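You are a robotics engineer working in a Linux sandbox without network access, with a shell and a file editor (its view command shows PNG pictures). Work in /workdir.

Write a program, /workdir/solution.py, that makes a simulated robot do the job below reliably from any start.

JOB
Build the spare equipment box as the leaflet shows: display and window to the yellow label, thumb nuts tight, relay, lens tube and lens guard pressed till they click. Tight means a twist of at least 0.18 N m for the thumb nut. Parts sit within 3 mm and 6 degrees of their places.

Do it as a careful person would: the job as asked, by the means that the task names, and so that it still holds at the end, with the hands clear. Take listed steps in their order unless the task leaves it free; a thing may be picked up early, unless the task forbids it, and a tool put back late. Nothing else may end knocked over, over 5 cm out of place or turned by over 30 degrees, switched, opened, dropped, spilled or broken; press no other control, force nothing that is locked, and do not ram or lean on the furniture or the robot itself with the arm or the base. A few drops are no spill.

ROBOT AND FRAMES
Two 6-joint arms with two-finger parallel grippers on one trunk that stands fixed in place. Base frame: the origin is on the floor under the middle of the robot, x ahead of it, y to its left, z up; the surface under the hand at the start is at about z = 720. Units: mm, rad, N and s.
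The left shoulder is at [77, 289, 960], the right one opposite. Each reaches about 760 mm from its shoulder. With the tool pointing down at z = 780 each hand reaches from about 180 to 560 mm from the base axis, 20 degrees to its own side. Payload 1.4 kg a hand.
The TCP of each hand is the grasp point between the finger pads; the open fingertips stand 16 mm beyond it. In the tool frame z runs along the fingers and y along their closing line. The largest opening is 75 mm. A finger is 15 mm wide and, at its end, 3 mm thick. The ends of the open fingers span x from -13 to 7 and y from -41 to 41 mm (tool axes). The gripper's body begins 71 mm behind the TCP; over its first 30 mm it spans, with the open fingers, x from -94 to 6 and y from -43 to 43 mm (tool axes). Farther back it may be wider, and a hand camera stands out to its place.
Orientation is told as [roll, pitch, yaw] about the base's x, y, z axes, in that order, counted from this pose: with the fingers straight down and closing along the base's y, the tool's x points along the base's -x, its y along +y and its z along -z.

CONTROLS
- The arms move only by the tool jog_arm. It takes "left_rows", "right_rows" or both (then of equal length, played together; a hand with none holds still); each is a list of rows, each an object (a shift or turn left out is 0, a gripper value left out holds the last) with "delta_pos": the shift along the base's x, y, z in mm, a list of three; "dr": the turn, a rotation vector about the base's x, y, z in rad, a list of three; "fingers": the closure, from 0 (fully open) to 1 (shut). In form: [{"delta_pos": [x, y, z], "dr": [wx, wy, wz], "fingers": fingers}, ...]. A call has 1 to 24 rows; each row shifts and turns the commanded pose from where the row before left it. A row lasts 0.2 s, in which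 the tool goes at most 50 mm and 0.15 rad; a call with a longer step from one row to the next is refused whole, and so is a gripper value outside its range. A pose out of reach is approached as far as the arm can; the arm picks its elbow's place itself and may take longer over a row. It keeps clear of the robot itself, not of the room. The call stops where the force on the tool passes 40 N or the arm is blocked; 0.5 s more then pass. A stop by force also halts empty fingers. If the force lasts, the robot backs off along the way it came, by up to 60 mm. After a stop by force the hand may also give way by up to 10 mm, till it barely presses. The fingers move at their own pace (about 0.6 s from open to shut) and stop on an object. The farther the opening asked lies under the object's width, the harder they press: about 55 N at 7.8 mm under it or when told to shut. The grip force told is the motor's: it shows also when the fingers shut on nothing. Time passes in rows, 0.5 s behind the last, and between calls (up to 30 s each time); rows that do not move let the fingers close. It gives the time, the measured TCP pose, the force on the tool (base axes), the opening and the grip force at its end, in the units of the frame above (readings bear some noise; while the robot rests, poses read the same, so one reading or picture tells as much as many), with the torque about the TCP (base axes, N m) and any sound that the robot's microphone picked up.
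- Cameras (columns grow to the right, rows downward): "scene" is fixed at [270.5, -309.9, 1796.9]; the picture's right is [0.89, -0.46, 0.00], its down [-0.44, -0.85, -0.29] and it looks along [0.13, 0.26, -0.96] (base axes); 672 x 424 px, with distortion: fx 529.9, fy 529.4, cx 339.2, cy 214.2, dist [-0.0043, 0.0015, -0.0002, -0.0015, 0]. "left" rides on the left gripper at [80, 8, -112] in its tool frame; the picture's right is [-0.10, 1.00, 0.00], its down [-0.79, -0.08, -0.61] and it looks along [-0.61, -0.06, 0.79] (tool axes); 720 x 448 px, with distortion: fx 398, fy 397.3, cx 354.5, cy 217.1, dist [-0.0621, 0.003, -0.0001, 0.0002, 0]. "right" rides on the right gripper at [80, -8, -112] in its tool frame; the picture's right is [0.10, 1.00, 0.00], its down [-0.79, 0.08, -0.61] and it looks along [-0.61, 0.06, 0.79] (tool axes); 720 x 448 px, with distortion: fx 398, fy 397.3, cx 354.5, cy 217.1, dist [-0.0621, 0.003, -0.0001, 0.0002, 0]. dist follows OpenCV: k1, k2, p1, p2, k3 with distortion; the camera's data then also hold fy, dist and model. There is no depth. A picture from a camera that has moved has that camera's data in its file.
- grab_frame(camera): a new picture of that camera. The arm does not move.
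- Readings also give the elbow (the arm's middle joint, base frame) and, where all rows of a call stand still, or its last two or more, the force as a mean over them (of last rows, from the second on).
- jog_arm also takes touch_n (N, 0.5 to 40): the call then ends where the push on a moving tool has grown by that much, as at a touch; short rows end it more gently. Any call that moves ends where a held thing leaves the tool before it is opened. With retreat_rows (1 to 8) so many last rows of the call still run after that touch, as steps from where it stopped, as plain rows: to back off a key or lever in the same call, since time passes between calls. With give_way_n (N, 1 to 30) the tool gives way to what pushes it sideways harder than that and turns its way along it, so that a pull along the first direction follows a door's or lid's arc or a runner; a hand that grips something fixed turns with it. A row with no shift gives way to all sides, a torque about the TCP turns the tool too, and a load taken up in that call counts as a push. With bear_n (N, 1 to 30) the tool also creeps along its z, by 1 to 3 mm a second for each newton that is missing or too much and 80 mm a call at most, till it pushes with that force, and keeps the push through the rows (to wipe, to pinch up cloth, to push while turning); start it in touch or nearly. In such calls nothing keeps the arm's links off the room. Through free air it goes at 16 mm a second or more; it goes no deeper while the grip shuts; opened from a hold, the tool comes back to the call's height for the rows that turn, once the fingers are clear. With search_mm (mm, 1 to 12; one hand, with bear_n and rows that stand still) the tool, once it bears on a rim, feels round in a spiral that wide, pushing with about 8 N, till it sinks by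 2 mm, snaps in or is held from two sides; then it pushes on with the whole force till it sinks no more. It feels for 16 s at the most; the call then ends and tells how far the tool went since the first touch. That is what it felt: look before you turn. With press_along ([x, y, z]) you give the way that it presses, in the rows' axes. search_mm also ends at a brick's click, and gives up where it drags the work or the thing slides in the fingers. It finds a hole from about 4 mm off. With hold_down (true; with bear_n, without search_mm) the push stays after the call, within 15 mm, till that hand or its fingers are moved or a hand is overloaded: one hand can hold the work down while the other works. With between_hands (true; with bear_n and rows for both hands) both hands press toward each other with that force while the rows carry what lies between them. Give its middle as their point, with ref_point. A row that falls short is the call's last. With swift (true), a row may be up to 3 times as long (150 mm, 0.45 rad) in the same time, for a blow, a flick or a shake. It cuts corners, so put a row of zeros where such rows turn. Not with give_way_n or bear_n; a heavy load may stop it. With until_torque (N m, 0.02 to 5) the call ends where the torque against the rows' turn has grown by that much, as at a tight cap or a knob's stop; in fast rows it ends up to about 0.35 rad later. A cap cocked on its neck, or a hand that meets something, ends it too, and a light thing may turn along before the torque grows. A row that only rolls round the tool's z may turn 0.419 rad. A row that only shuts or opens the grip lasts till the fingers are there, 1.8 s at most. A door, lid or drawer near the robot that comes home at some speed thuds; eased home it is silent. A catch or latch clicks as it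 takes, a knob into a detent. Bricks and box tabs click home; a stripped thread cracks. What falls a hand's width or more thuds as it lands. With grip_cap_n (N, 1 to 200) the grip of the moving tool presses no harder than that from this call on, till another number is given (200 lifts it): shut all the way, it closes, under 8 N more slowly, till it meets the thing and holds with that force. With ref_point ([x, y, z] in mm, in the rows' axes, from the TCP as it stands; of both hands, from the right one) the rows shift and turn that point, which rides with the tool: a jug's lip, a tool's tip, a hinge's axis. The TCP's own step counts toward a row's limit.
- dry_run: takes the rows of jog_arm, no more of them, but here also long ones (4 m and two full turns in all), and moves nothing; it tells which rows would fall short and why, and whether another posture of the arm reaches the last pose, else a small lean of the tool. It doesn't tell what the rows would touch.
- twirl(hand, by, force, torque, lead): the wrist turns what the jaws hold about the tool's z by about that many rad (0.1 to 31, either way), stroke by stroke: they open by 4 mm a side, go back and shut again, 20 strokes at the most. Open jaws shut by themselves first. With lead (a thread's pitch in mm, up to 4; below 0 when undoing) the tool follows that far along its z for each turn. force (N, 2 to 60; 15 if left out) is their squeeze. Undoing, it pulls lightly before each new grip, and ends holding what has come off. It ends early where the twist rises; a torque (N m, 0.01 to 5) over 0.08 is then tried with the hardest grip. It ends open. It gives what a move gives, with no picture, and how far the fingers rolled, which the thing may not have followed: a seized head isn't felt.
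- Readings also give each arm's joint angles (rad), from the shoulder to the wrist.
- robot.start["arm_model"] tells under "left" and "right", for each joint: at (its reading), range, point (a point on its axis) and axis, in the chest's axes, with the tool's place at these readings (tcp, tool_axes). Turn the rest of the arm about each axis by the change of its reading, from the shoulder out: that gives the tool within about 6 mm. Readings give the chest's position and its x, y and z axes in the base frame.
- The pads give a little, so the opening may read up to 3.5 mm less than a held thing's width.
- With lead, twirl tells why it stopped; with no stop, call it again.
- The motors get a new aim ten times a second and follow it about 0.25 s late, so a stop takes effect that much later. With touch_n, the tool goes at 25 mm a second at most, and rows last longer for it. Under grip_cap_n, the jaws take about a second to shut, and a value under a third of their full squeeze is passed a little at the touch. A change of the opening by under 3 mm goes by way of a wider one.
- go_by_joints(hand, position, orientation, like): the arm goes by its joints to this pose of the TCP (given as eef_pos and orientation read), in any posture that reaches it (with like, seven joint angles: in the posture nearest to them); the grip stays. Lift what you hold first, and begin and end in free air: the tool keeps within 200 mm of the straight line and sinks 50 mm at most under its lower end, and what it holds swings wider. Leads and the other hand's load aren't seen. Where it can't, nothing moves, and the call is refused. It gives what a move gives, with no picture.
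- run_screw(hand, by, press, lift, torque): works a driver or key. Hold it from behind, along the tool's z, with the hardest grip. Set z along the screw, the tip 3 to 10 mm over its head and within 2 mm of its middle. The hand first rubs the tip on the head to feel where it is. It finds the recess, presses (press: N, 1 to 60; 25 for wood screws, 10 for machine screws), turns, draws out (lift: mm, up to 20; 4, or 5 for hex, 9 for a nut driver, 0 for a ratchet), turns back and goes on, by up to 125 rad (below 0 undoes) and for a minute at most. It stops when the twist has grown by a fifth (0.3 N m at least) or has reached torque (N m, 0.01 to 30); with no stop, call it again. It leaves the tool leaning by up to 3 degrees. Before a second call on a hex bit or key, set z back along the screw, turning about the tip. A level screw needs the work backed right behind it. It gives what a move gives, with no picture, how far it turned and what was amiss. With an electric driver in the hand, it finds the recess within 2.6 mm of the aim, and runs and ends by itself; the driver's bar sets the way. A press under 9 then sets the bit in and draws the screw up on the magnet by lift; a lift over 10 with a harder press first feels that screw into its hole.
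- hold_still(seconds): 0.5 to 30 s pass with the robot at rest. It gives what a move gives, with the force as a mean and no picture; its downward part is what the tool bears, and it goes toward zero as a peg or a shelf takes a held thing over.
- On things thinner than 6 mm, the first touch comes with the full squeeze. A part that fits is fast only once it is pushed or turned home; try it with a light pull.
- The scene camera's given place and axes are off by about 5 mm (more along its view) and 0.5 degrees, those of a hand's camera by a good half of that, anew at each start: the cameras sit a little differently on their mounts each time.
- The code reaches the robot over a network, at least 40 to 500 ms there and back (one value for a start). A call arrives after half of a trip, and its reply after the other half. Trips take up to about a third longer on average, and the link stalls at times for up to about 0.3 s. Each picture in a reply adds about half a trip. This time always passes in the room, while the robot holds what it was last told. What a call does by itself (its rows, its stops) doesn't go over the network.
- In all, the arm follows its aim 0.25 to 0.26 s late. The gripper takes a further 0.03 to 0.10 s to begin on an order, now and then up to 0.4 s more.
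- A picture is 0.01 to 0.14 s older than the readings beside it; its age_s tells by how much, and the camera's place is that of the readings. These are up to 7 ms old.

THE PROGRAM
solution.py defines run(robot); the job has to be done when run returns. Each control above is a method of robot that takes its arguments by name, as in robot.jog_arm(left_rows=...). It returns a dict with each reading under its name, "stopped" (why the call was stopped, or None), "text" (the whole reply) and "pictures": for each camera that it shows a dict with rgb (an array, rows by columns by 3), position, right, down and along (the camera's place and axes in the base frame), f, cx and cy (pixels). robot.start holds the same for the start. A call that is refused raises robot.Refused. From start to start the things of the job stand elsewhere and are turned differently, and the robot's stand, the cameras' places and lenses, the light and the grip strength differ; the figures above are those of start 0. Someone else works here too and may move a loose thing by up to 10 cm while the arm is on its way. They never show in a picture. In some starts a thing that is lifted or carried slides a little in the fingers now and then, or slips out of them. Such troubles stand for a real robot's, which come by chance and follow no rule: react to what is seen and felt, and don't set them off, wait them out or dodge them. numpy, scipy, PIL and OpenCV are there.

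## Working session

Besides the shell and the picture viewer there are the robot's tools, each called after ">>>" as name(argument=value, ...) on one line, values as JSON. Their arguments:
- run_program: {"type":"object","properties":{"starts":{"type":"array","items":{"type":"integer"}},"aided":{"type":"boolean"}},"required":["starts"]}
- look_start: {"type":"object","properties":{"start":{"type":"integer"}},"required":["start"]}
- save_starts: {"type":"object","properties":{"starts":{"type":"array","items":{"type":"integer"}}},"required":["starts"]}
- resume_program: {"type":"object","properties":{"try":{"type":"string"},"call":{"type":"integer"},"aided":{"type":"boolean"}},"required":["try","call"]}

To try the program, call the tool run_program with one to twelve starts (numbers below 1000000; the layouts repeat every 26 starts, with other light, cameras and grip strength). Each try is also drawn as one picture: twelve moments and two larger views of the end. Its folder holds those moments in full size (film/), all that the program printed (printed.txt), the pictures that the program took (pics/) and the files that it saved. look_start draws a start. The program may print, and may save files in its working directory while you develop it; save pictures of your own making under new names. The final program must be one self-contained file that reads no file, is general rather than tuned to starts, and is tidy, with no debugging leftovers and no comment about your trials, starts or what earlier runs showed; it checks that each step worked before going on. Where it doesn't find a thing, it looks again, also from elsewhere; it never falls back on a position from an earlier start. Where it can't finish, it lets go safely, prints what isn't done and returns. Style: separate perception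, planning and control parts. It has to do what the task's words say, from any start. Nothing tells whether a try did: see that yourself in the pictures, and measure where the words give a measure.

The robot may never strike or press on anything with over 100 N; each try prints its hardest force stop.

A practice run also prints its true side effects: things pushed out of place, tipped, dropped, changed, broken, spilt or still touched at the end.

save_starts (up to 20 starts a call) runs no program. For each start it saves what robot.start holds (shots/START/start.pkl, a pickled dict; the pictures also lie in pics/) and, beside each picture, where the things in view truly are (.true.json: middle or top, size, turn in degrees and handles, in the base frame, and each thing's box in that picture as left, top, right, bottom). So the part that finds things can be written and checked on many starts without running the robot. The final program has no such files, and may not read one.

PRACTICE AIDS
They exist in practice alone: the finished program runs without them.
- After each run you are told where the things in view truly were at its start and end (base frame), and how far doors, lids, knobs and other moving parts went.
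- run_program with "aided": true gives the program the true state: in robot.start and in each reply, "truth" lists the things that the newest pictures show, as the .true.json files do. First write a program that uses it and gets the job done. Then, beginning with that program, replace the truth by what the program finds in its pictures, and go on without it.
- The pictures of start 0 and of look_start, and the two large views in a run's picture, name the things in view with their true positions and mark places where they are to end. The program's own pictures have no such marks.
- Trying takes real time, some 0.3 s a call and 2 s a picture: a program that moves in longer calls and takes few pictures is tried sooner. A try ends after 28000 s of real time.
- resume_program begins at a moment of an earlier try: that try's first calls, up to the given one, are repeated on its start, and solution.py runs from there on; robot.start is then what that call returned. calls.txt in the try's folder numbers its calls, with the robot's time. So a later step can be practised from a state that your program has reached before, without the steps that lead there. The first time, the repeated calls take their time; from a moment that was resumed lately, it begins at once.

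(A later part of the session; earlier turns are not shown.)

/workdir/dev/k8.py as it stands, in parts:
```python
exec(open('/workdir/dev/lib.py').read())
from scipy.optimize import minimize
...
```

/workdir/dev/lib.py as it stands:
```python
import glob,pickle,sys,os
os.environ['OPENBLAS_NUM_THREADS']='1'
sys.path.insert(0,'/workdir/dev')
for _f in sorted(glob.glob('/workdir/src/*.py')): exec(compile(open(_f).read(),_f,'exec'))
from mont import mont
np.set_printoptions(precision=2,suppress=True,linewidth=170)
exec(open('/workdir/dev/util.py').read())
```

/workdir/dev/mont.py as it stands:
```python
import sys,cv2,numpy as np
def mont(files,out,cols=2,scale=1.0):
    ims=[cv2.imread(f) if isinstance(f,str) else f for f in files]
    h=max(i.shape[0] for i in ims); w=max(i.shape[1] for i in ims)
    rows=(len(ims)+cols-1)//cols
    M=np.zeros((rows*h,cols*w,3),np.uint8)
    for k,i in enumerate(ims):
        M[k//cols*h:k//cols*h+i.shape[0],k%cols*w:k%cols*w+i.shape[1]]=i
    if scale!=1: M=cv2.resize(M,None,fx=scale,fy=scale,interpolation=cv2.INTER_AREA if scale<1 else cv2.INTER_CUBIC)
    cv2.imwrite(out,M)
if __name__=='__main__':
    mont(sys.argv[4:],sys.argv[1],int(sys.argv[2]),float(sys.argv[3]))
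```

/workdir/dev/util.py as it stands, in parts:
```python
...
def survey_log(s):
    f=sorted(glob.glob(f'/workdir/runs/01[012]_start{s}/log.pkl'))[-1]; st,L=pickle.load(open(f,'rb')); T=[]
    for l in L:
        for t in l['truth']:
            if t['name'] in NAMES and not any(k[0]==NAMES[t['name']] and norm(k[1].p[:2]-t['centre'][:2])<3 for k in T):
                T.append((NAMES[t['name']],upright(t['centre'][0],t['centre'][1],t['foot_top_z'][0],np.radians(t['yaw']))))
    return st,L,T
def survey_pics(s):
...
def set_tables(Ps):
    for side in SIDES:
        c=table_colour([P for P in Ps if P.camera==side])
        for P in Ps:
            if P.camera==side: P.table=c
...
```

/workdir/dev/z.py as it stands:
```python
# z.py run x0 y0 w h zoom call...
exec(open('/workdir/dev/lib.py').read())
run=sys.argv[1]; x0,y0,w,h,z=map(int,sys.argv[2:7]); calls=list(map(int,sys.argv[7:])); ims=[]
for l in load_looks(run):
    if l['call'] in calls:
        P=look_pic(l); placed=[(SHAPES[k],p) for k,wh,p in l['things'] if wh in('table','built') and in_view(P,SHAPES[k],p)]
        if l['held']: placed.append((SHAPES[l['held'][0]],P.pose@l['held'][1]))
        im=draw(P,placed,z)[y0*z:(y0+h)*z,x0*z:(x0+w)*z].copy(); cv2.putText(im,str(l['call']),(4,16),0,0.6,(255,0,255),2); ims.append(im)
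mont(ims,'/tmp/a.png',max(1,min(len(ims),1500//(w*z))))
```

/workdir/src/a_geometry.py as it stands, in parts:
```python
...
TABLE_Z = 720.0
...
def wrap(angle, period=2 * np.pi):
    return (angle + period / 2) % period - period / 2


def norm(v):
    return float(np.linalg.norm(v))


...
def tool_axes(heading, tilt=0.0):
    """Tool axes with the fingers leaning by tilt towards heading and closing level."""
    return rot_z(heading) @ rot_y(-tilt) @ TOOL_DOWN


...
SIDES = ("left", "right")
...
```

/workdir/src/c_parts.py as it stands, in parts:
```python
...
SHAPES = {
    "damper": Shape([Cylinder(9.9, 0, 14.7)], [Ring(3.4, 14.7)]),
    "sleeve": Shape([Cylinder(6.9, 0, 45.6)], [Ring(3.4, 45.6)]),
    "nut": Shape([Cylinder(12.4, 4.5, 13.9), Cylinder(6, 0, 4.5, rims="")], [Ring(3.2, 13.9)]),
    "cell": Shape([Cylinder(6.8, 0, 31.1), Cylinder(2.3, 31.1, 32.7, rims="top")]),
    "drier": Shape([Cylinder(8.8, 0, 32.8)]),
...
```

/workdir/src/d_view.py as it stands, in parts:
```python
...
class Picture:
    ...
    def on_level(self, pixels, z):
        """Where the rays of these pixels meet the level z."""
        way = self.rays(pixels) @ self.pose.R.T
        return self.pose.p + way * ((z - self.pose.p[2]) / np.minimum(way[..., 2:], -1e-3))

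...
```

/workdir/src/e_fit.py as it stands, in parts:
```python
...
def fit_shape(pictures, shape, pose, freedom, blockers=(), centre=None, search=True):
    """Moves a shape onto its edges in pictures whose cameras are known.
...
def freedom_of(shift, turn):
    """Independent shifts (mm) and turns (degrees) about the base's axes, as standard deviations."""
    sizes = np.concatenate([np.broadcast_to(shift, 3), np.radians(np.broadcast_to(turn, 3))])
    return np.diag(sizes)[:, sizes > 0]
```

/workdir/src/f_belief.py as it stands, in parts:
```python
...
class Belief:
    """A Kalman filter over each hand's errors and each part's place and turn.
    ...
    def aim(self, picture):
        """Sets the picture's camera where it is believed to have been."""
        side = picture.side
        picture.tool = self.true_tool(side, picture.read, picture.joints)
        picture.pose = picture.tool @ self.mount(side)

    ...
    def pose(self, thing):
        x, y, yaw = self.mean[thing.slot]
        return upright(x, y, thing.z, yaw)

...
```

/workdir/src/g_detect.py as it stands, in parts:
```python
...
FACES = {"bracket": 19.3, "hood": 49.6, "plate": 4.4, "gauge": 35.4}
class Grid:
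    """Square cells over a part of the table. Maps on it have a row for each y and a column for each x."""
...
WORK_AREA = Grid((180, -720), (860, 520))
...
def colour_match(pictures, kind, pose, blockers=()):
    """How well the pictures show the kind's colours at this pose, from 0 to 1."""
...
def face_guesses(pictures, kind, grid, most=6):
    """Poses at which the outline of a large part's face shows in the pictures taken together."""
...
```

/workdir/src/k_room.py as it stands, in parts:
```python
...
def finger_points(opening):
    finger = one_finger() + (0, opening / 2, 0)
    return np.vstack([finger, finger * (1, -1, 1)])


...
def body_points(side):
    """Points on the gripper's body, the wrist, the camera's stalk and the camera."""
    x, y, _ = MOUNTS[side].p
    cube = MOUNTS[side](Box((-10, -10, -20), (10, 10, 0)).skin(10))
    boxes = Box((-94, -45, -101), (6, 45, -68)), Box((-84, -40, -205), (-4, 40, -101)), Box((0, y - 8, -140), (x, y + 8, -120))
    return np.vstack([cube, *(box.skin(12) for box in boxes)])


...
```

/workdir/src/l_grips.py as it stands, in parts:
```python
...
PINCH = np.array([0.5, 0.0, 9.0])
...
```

```bash
cd /workdir && cat > dev/s1.py <<'E'
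exec(open('/workdir/dev/lib.py').read()); import time
def anchor(pictures):
    fits=[]
    for P in pictures:
        centre=P.on_level(P.centre-(0,60),TABLE_Z)[:2]
        grid=Grid(np.maximum(centre-330,WORK_AREA.low),np.minimum(centre+330,(860,520)),3.0)
        for g in face_guesses([P],'bracket',grid,3):
            if colour_match([P],'bracket',g)>0.2:
                f=fit_shape([P],SHAPES['bracket'],g,freedom_of((4,4,6),(1.5,1.5,2)))
                fits.append((f.score*f.count/(f.count+150),P,f))
    return sorted(fits,key=lambda e:-e[0])
for s in map(int,sys.argv[1:]):
    st,_,Ps,T,S=survey_pics(s); B=Belief(); set_tables(Ps); t0=time.process_time()
    for P in Ps: B.aim(P)
    b=[p for k,p in T if k=='bracket'][0]
    for side in SIDES:
        fs=anchor([P for P in Ps if P.side==side])
        print(s,side[0],' '.join(f"{Ps.index(P)%12}:{v:.2f}/{f.count}{'' if norm(f.pose.p[:2]-b.p[:2])<45 and abs(wrap(f.pose.yaw-b.yaw,np.pi))<0.2 else '!!'}" for v,P,f in fs[:9]),f'{time.process_time()-t0:.1f}')
    for P in Ps: P.maps=None
E
python dev/s1.py $(seq 26 38) > /tmp/o1 & python dev/s1.py $(seq 39 51) > /tmp/o2; wait; cat /tmp/o1 /tmp/o2
```

```text
26 l 10:0.51/357 8:0.42/237 0:0.36/198 11:0.31/211 1:0.26/293 1:0.21/314!! 2:0.21/282!! 5:0.20/313!! 5:0.20/332!! 8.5
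26 r 8:0.52/277 6:0.52/304 10:0.50/314 0:0.49/285 1:0.34/167 5:0.19/291!! 11:0.19/226!! 11:0.19/233!! 8:0.19/264!! 17.5
27 l 10:0.55/275 8:0.51/304 0:0.50/293 6:0.46/308 1:0.41/224 9:0.21/311!! 11:0.20/264!! 2:0.20/205!! 1:0.20/282!! 5.2
27 r 8:0.57/281 10:0.55/285 1:0.54/283 11:0.51/238 6:0.48/203 0:0.47/181 11:0.28/304!! 11:0.22/293!! 9:0.21/325!! 11.7
28 l 10:0.49/349 6:0.32/288 0:0.26/284!! 10:0.23/257!! 1:0.23/305!! 9:0.21/323!! 5:0.20/348!! 9:0.19/211!! 8:0.19/281!! 7.4
28 r 6:0.31/301 10:0.20/349 6:0.20/273!! 10:0.20/341!! 9:0.20/279!! 8:0.18/270!! 11:0.18/259!! 1:0.17/77!! 10:0.17/305!! 15.7
29 l 10:0.48/322 9:0.38/300 6:0.34/293 1:0.33/174 9:0.25/305 10:0.23/244!! 3:0.23/316!! 2:0.22/248!! 9:0.20/306!! 7.0
29 r 10:0.56/325 6:0.56/313 8:0.54/280 9:0.54/300 0:0.50/272 7:0.38/205 10:0.30/228!! 1:0.26/68 10:0.20/297 15.8
30 l 9:0.37/355 8:0.35/207 11:0.33/283 5:0.22/325!! 4:0.21/325!! 5:0.20/306!! 6:0.20/324!! 3:0.18/327!! 2:0.18/296!! 7.5
30 r 6:0.58/356 7:0.52/271 8:0.50/276 0:0.47/181 10:0.45/187 2:0.38/133 2:0.24/281!! 9:0.22/283!! 5:0.22/293!! 16.3
31 l 11:0.42/296 8:0.41/232 4:0.22/259!! 5:0.22/290!! 3:0.22/229!! 8:0.18/236!! 2:0.18/294!! 3:0.18/228!! 4:0.18/290!! 7.7
31 r 6:0.58/350 8:0.57/347 10:0.48/247 1:0.41/154 7:0.38/116 0:0.33/292 0:0.26/323!! 10:0.21/363!! 4:0.21/301!! 16.5
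32 l 10:0.43/191 11:0.37/233 2:0.23/295!! 4:0.22/278!! 1:0.20/302!! 3:0.18/332!! 8:0.18/262!! 10:0.18/291!! 5:0.18/302!! 8.8
32 r 6:0.57/332 8:0.56/340 0:0.51/261 7:0.48/198 11:0.25/233!! 1:0.21/254!! 11:0.20/233!! 6:0.20/222!! 0:0.19/277!! 17.6
33 l 9:0.49/348 10:0.46/177 4:0.22/331!! 3:0.21/306!! 10:0.20/321!! 4:0.20/317!! 6:0.19/340!! 10:0.19/247 3:0.19/303!! 7.1
33 r 6:0.56/314 7:0.51/246 5:0.49/245 10:0.39/216 8:0.36/291 9:0.22/261!! 7:0.20/339!! 8:0.19/197!! 1:0.19/141!! 13.9
34 l 10:0.53/273 0:0.32/150 2:0.25/293!! 2:0.22/189!! 6:0.21/333!! 9:0.19/304!! 1:0.19/303!! 5:0.18/292!! 3:0.18/272!! 7.4
34 r 8:0.55/281 0:0.53/282 10:0.51/223 1:0.33/218 6:0.32/341 11:0.25/252!! 5:0.23/295!! 8:0.23/275!! 6:0.22/313!! 14.5
35 l 0:0.23/140!! 8:0.21/252!! 6:0.20/341!! 11:0.20/257!! 9:0.19/339 9:0.19/289!! 9:0.19/201!! 2:0.18/285!! 5:0.18/303!! 8.2
35 r 6:0.56/316 8:0.56/342 7:0.53/276 0:0.49/202 9:0.25/263!! 5:0.23/242!! 5:0.22/271!! 9:0.21/271!! 11:0.21/251!! 15.5
36 l 10:0.54/366 0:0.44/227 8:0.43/265 1:0.40/272 2:0.26/244!! 6:0.24/284 3:0.22/327!! 3:0.21/307!! 1:0.20/293!! 7.9
36 r 10:0.55/364 8:0.52/267 0:0.51/277 1:0.48/243 6:0.28/292 5:0.19/339!! 5:0.18/291!! 11:0.18/292!! 11:0.17/275!! 15.4
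37 l 10:0.52/344 0:0.45/292 8:0.45/274 6:0.37/278 1:0.36/221 11:0.30/150 3:0.24/311!! 3:0.23/264!! 5:0.21/300!! 7.8
37 r 10:0.53/325 1:0.52/280 8:0.52/260 6:0.51/250 7:0.21/238!! 9:0.20/320!! 5:0.19/313!! 6:0.18/216!! 9:0.18/239!! 15.7
38 l 10:0.52/347 10:0.52/347 6:0.40/305 0:0.27/282!! 8:0.26/285 2:0.24/206!! 5:0.21/287!! 5:0.20/314!! 0:0.20/293!! 7.7
38 r 10:0.54/342 9:0.50/307 8:0.46/199 6:0.34/303 1:0.33/169 0:0.25/292!! 9:0.22/271!! 5:0.21/335!! 11:0.20/208!! 15.9
39 l 10:0.44/207 9:0.31/340 2:0.21/258!! 1:0.19/249!! 6:0.17/316!! 3:0.17/315!! 9:0.17/137!! 3:0.17/286!! 1:0.16/226!! 7.5
39 r 6:0.59/332 8:0.58/333 7:0.53/232 0:0.52/237 10:0.48/194 1:0.40/127 10:0.29/365!! 7:0.28/335!! 9:0.24/282!! 16.2
40 l 8:0.27/295!! 10:0.26/340 9:0.24/320!! 1:0.23/302!! 1:0.22/267!! 6:0.22/276!! 8:0.22/270!! 0:0.22/294!! 5:0.21/338!! 5.8
40 r 10:0.55/362 8:0.53/260 1:0.51/269 0:0.51/239 6:0.51/246 11:0.28/292!! 5:0.22/331!! 8:0.22/217!! 7:0.22/248!! 12.0
41 l 9:0.38/352 11:0.37/286 2:0.22/252!! 5:0.21/292!! 2:0.21/217!! 2:0.20/239!! 5:0.18/315!! 1:0.18/195!! 4:0.16/319!! 5.0
41 r 6:0.58/338 7:0.52/271 8:0.52/326 0:0.50/210 10:0.42/171 8:0.32/244!! 0:0.29/283!! 1:0.23/244!! 3:0.21/258!! 12.9
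42 l 10:0.53/347 8:0.42/186 9:0.41/312 6:0.40/288 1:0.37/165 11:0.35/162 5:0.23/188!! 3:0.23/315!! 3:0.22/265!! 7.5
42 r 8:0.55/299 10:0.53/330 0:0.51/281 6:0.30/328 5:0.24/285!! 5:0.23/286!! 1:0.22/243!! 6:0.21/231!! 7:0.20/46!! 16.4
43 l 9:0.49/314 3:0.22/323!! 10:0.22/279!! 10:0.20/341!! 2:0.20/293!! 6:0.20/349!! 2:0.20/241!! 2:0.19/295!! 1:0.19/219!! 7.2
43 r 7:0.59/356 8:0.53/317 6:0.31/273 11:0.23/271!! 9:0.22/302!! 5:0.21/351!! 9:0.20/295!! 5:0.19/335!! 11:0.19/283!! 15.7
44 l 10:0.54/367 6:0.38/291 0:0.29/200 3:0.26/292!! 3:0.23/257!! 11:0.23/144!! 1:0.21/273!! 1:0.19/285!! 9:0.19/302!! 8.0
44 r 10:0.58/366 1:0.55/247 6:0.54/266 8:0.54/259 0:0.53/247 9:0.29/252!! 11:0.28/285!! 8:0.24/269!! 8:0.23/264!! 17.2
45 l 10:0.50/232 9:0.45/352 11:0.32/136 4:0.23/238!! 9:0.20/305!! 2:0.20/283!! 6:0.20/322!! 10:0.19/299!! 1:0.19/235!! 7.8
45 r 6:0.54/325 8:0.54/332 5:0.27/242!! 9:0.15/203!! 5:0.15/223!! 11:0.14/231!! 5:0.14/329!! 11:0.14/242!! 9:0.13/248!! 16.4
46 l 9:0.41/337 11:0.39/295 2:0.25/294!! 5:0.23/294!! 2:0.21/327!! 9:0.21/311!! 5:0.19/322!! 4:0.18/307!! 9:0.17/246!! 7.4
46 r 7:0.56/317 6:0.51/294 8:0.48/251 0:0.33/241 0:0.22/329!! 4:0.19/301!! 11:0.19/250!! 10:0.18/283!! 5:0.17/279!! 14.0
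47 l 9:0.45/313 2:0.24/292!! 3:0.21/349!! 5:0.21/302!! 2:0.20/272!! 3:0.19/340!! 4:0.18/326!! 3:0.18/327!! 5:0.18/314!! 7.9
47 r 7:0.57/332 8:0.54/331 6:0.54/286 0:0.44/165 8:0.28/287!! 10:0.28/310!! 3:0.24/261!! 0:0.24/282!! 5:0.20/249!! 15.3
48 l 10:0.53/315 8:0.40/255 11:0.35/184 5:0.22/324!! 5:0.21/301!! 2:0.20/241!! 1:0.20/255!! 3:0.19/342!! 1:0.19/250!! 6.7
48 r 6:0.57/333 0:0.54/292 8:0.53/254 10:0.52/286 1:0.46/195 5:0.19/305!! 7:0.18/230!! 6:0.18/213!! 5:0.18/195!! 13.2
49 l 10:0.51/331 9:0.46/312 6:0.40/291 8:0.37/193 9:0.25/323!! 8:0.24/274!! 2:0.24/226!! 10:0.20/209!! 3:0.19/292!! 7.8
49 r 6:0.52/287 9:0.52/327 10:0.52/338 5:0.44/193 8:0.44/188 7:0.43/180 1:0.32/87 6:0.21/209!! 10:0.21/308!! 15.6
50 l 10:0.56/305 8:0.53/275 0:0.52/290 1:0.34/197 6:0.27/301 0:0.27/231!! 5:0.26/208!! 8:0.25/262!! 11:0.21/288!! 7.7
50 r 10:0.58/340 1:0.55/282 8:0.55/248 11:0.52/226 6:0.52/232 0:0.49/188 11:0.26/304!! 8:0.22/284!! 0:0.22/304!! 16.2
51 l 10:0.57/344 8:0.50/275 6:0.43/288 0:0.30/292 1:0.26/225 9:0.26/312!! 3:0.25/314!! 5:0.24/305!! 8:0.23/260!! 7.8
51 r 10:0.58/359 8:0.55/268 1:0.53/277 6:0.53/247 0:0.52/228 11:0.42/144 0:0.27/273!! 11:0.20/250!! 5:0.20/294!! 15.9
```

```bash
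cd /workdir && cat > dev/s2.py <<'E'
exec(open('/workdir/dev/lib.py').read()); import time
from collections import defaultdict
R=defaultdict(list)
for s in range(26,52):
    st,L,T=survey_log(s)
    print(s,' '.join(f'{k}({p.p[0]:.0f},{p.p[1]:.0f})' for k,p in T if k in FACES))
E
python dev/s2.py; python - <<'E'
exec(open('/workdir/dev/lib.py').read())
st,_,Ps,T,S=survey_pics(35)
mont([cv2.resize(cv2.convertScaleAbs(P.rgb[...,::-1].copy(),alpha=1.3),None,fx=.5,fy=.5,interpolation=cv2.INTER_AREA) for P in Ps[:12]+Ps[17:21]],'/tmp/a.png',4)
E
```

```text
26 bracket(516,-27) plate(648,182) gauge(345,-188) hood(632,-400)
27 bracket(500,33) plate(631,214) gauge(504,-232) hood(613,-198)
28 bracket(597,-18) plate(596,250) gauge(596,-362) hood(572,-215)
29 bracket(616,-40) plate(694,234) gauge(551,-169) hood(668,-211)
30 bracket(531,-149) plate(636,142) gauge(508,-350) hood(671,-481)
31 bracket(512,-97) plate(629,122) gauge(602,-457) hood(614,-302)
32 bracket(561,-114) plate(601,122) gauge(531,-522) hood(610,-325)
33 bracket(632,-81) plate(718,197) gauge(575,-299) hood(724,-440)
34 bracket(530,-42) plate(603,202) gauge(272,-303) hood(664,-298)
35 bracket(562,-135) plate(678,71) gauge(604,-312) hood(377,-197)
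36 bracket(528,-1) plate(614,224) gauge(329,-80) hood(561,-230)
37 bracket(501,19) plate(594,216) gauge(662,-340) hood(614,-183)
38 bracket(608,13) plate(691,251) gauge(517,-245) hood(684,-176)
39 bracket(556,-75) plate(632,179) gauge(726,-78) hood(561,-281)
40 bracket(530,8) plate(599,212) gauge(644,-32) hood(601,-224)
41 bracket(534,-160) plate(605,58) gauge(393,-270) hood(733,-469)
42 bracket(560,-32) plate(617,209) gauge(493,-383) hood(557,-260)
43 bracket(632,-134) plate(656,77) gauge(408,-359) hood(575,-457)
44 bracket(537,5) plate(592,203) gauge(471,-193) hood(556,-341)
45 bracket(580,-69) plate(678,134) gauge(421,-124) hood(591,-387)
46 bracket(509,-195) plate(563,115) gauge(280,-263) hood(583,-363)
47 bracket(600,-132) plate(605,32) gauge(472,-591) hood(652,-500)
48 bracket(525,-43) plate(619,155) gauge(651,-241) hood(638,-470)
49 bracket(645,-13) plate(660,209) gauge(337,-311) hood(648,-281)
50 bracket(515,33) plate(623,292) gauge(569,-143) hood(676,-328)
51 bracket(519,12) plate(638,248) gauge(363,-229) hood(585,-226)
```

View /tmp/a.png

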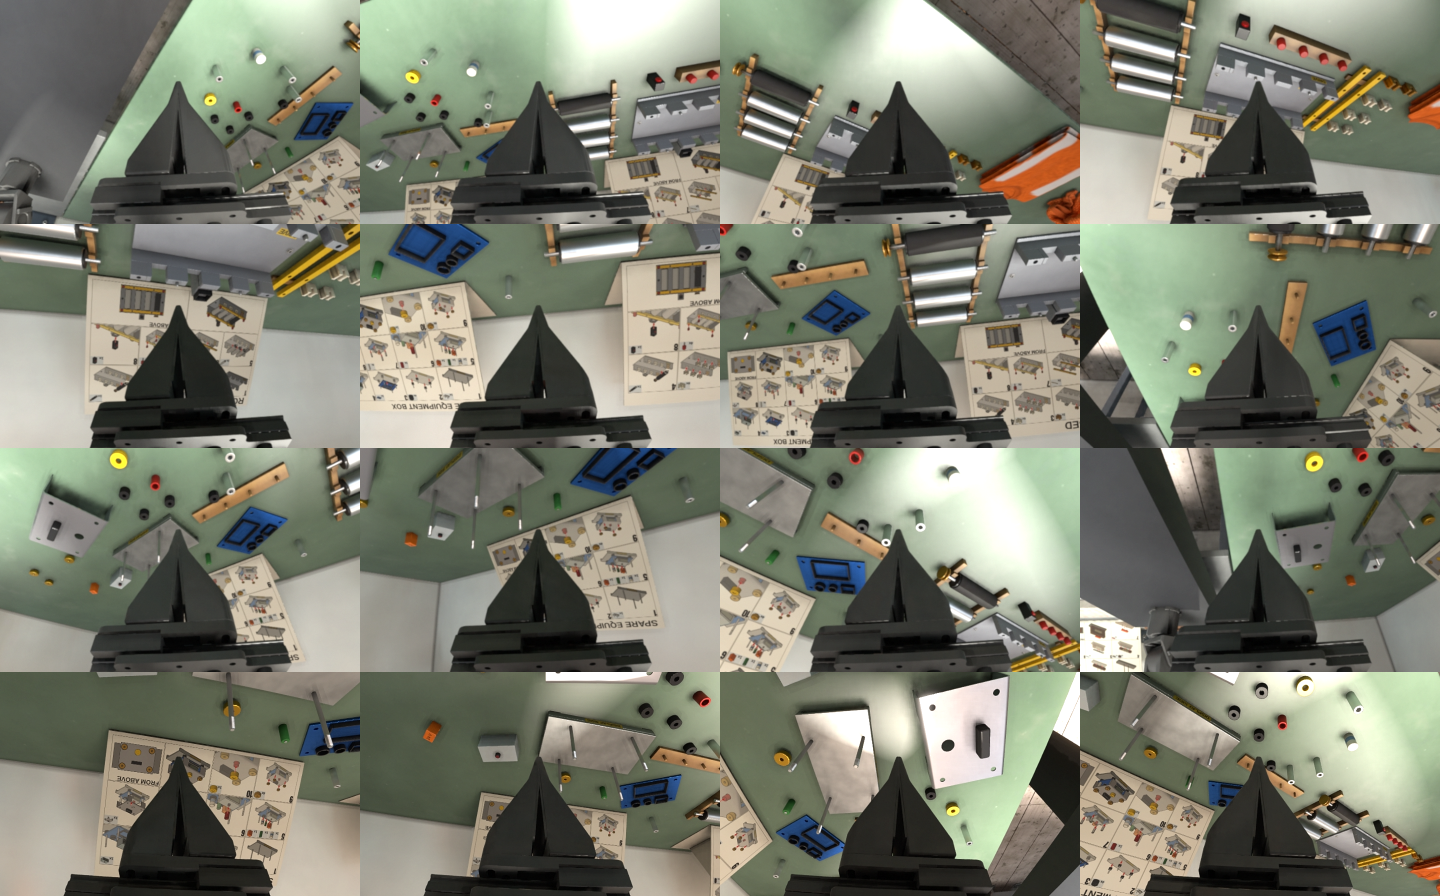

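```bash
cd /workdir && python - <<'E'
exec(open('/workdir/dev/lib.py').read())
for t in (-50,-46,-44,-42,-40,-38,-35,-30,0,35,40,45,48,50,52,54,56,60):
    R=tool_axes(0,np.radians(t)); f=(finger_points(30)-PINCH)@R.T; b=(body_points('left')-PINCH)@R.T
    print(t,'finger low %.1f body low %.1f'%(f[:,2].min(),b[:,2].min()))
E
python dev/z.py 026_start28 230 60 260 240 2 347 349 351 353 2>&1 | tail -1; ls runs/008_start13 | head
```

```text
-50 finger low -27.6 body low -22.9
-46 finger low -20.5 body low -14.5
-44 finger low -17.0 body low -10.3
-42 finger low -13.4 body low -6.0
-40 finger low -9.8 body low -1.8
-38 finger low -9.5 body low 2.5
-35 finger low -9.5 body low 8.9
-30 finger low -9.3 body low 19.4
0 finger low -7.0 body low 77.0
35 finger low -9.5 body low 43.4
40 finger low -9.5 body low 31.2
45 finger low -9.5 body low 18.7
48 finger low -9.5 body low 11.2
50 finger low -9.5 body low 6.2
52 finger low -9.4 body low 1.1
54 finger low -9.4 body low -4.5
56 finger low -9.3 body low -10.3
60 finger low -9.1 body low -21.7
calls.txt
film
film.png
log.pkl
pics
printed.txt
solution.py
```

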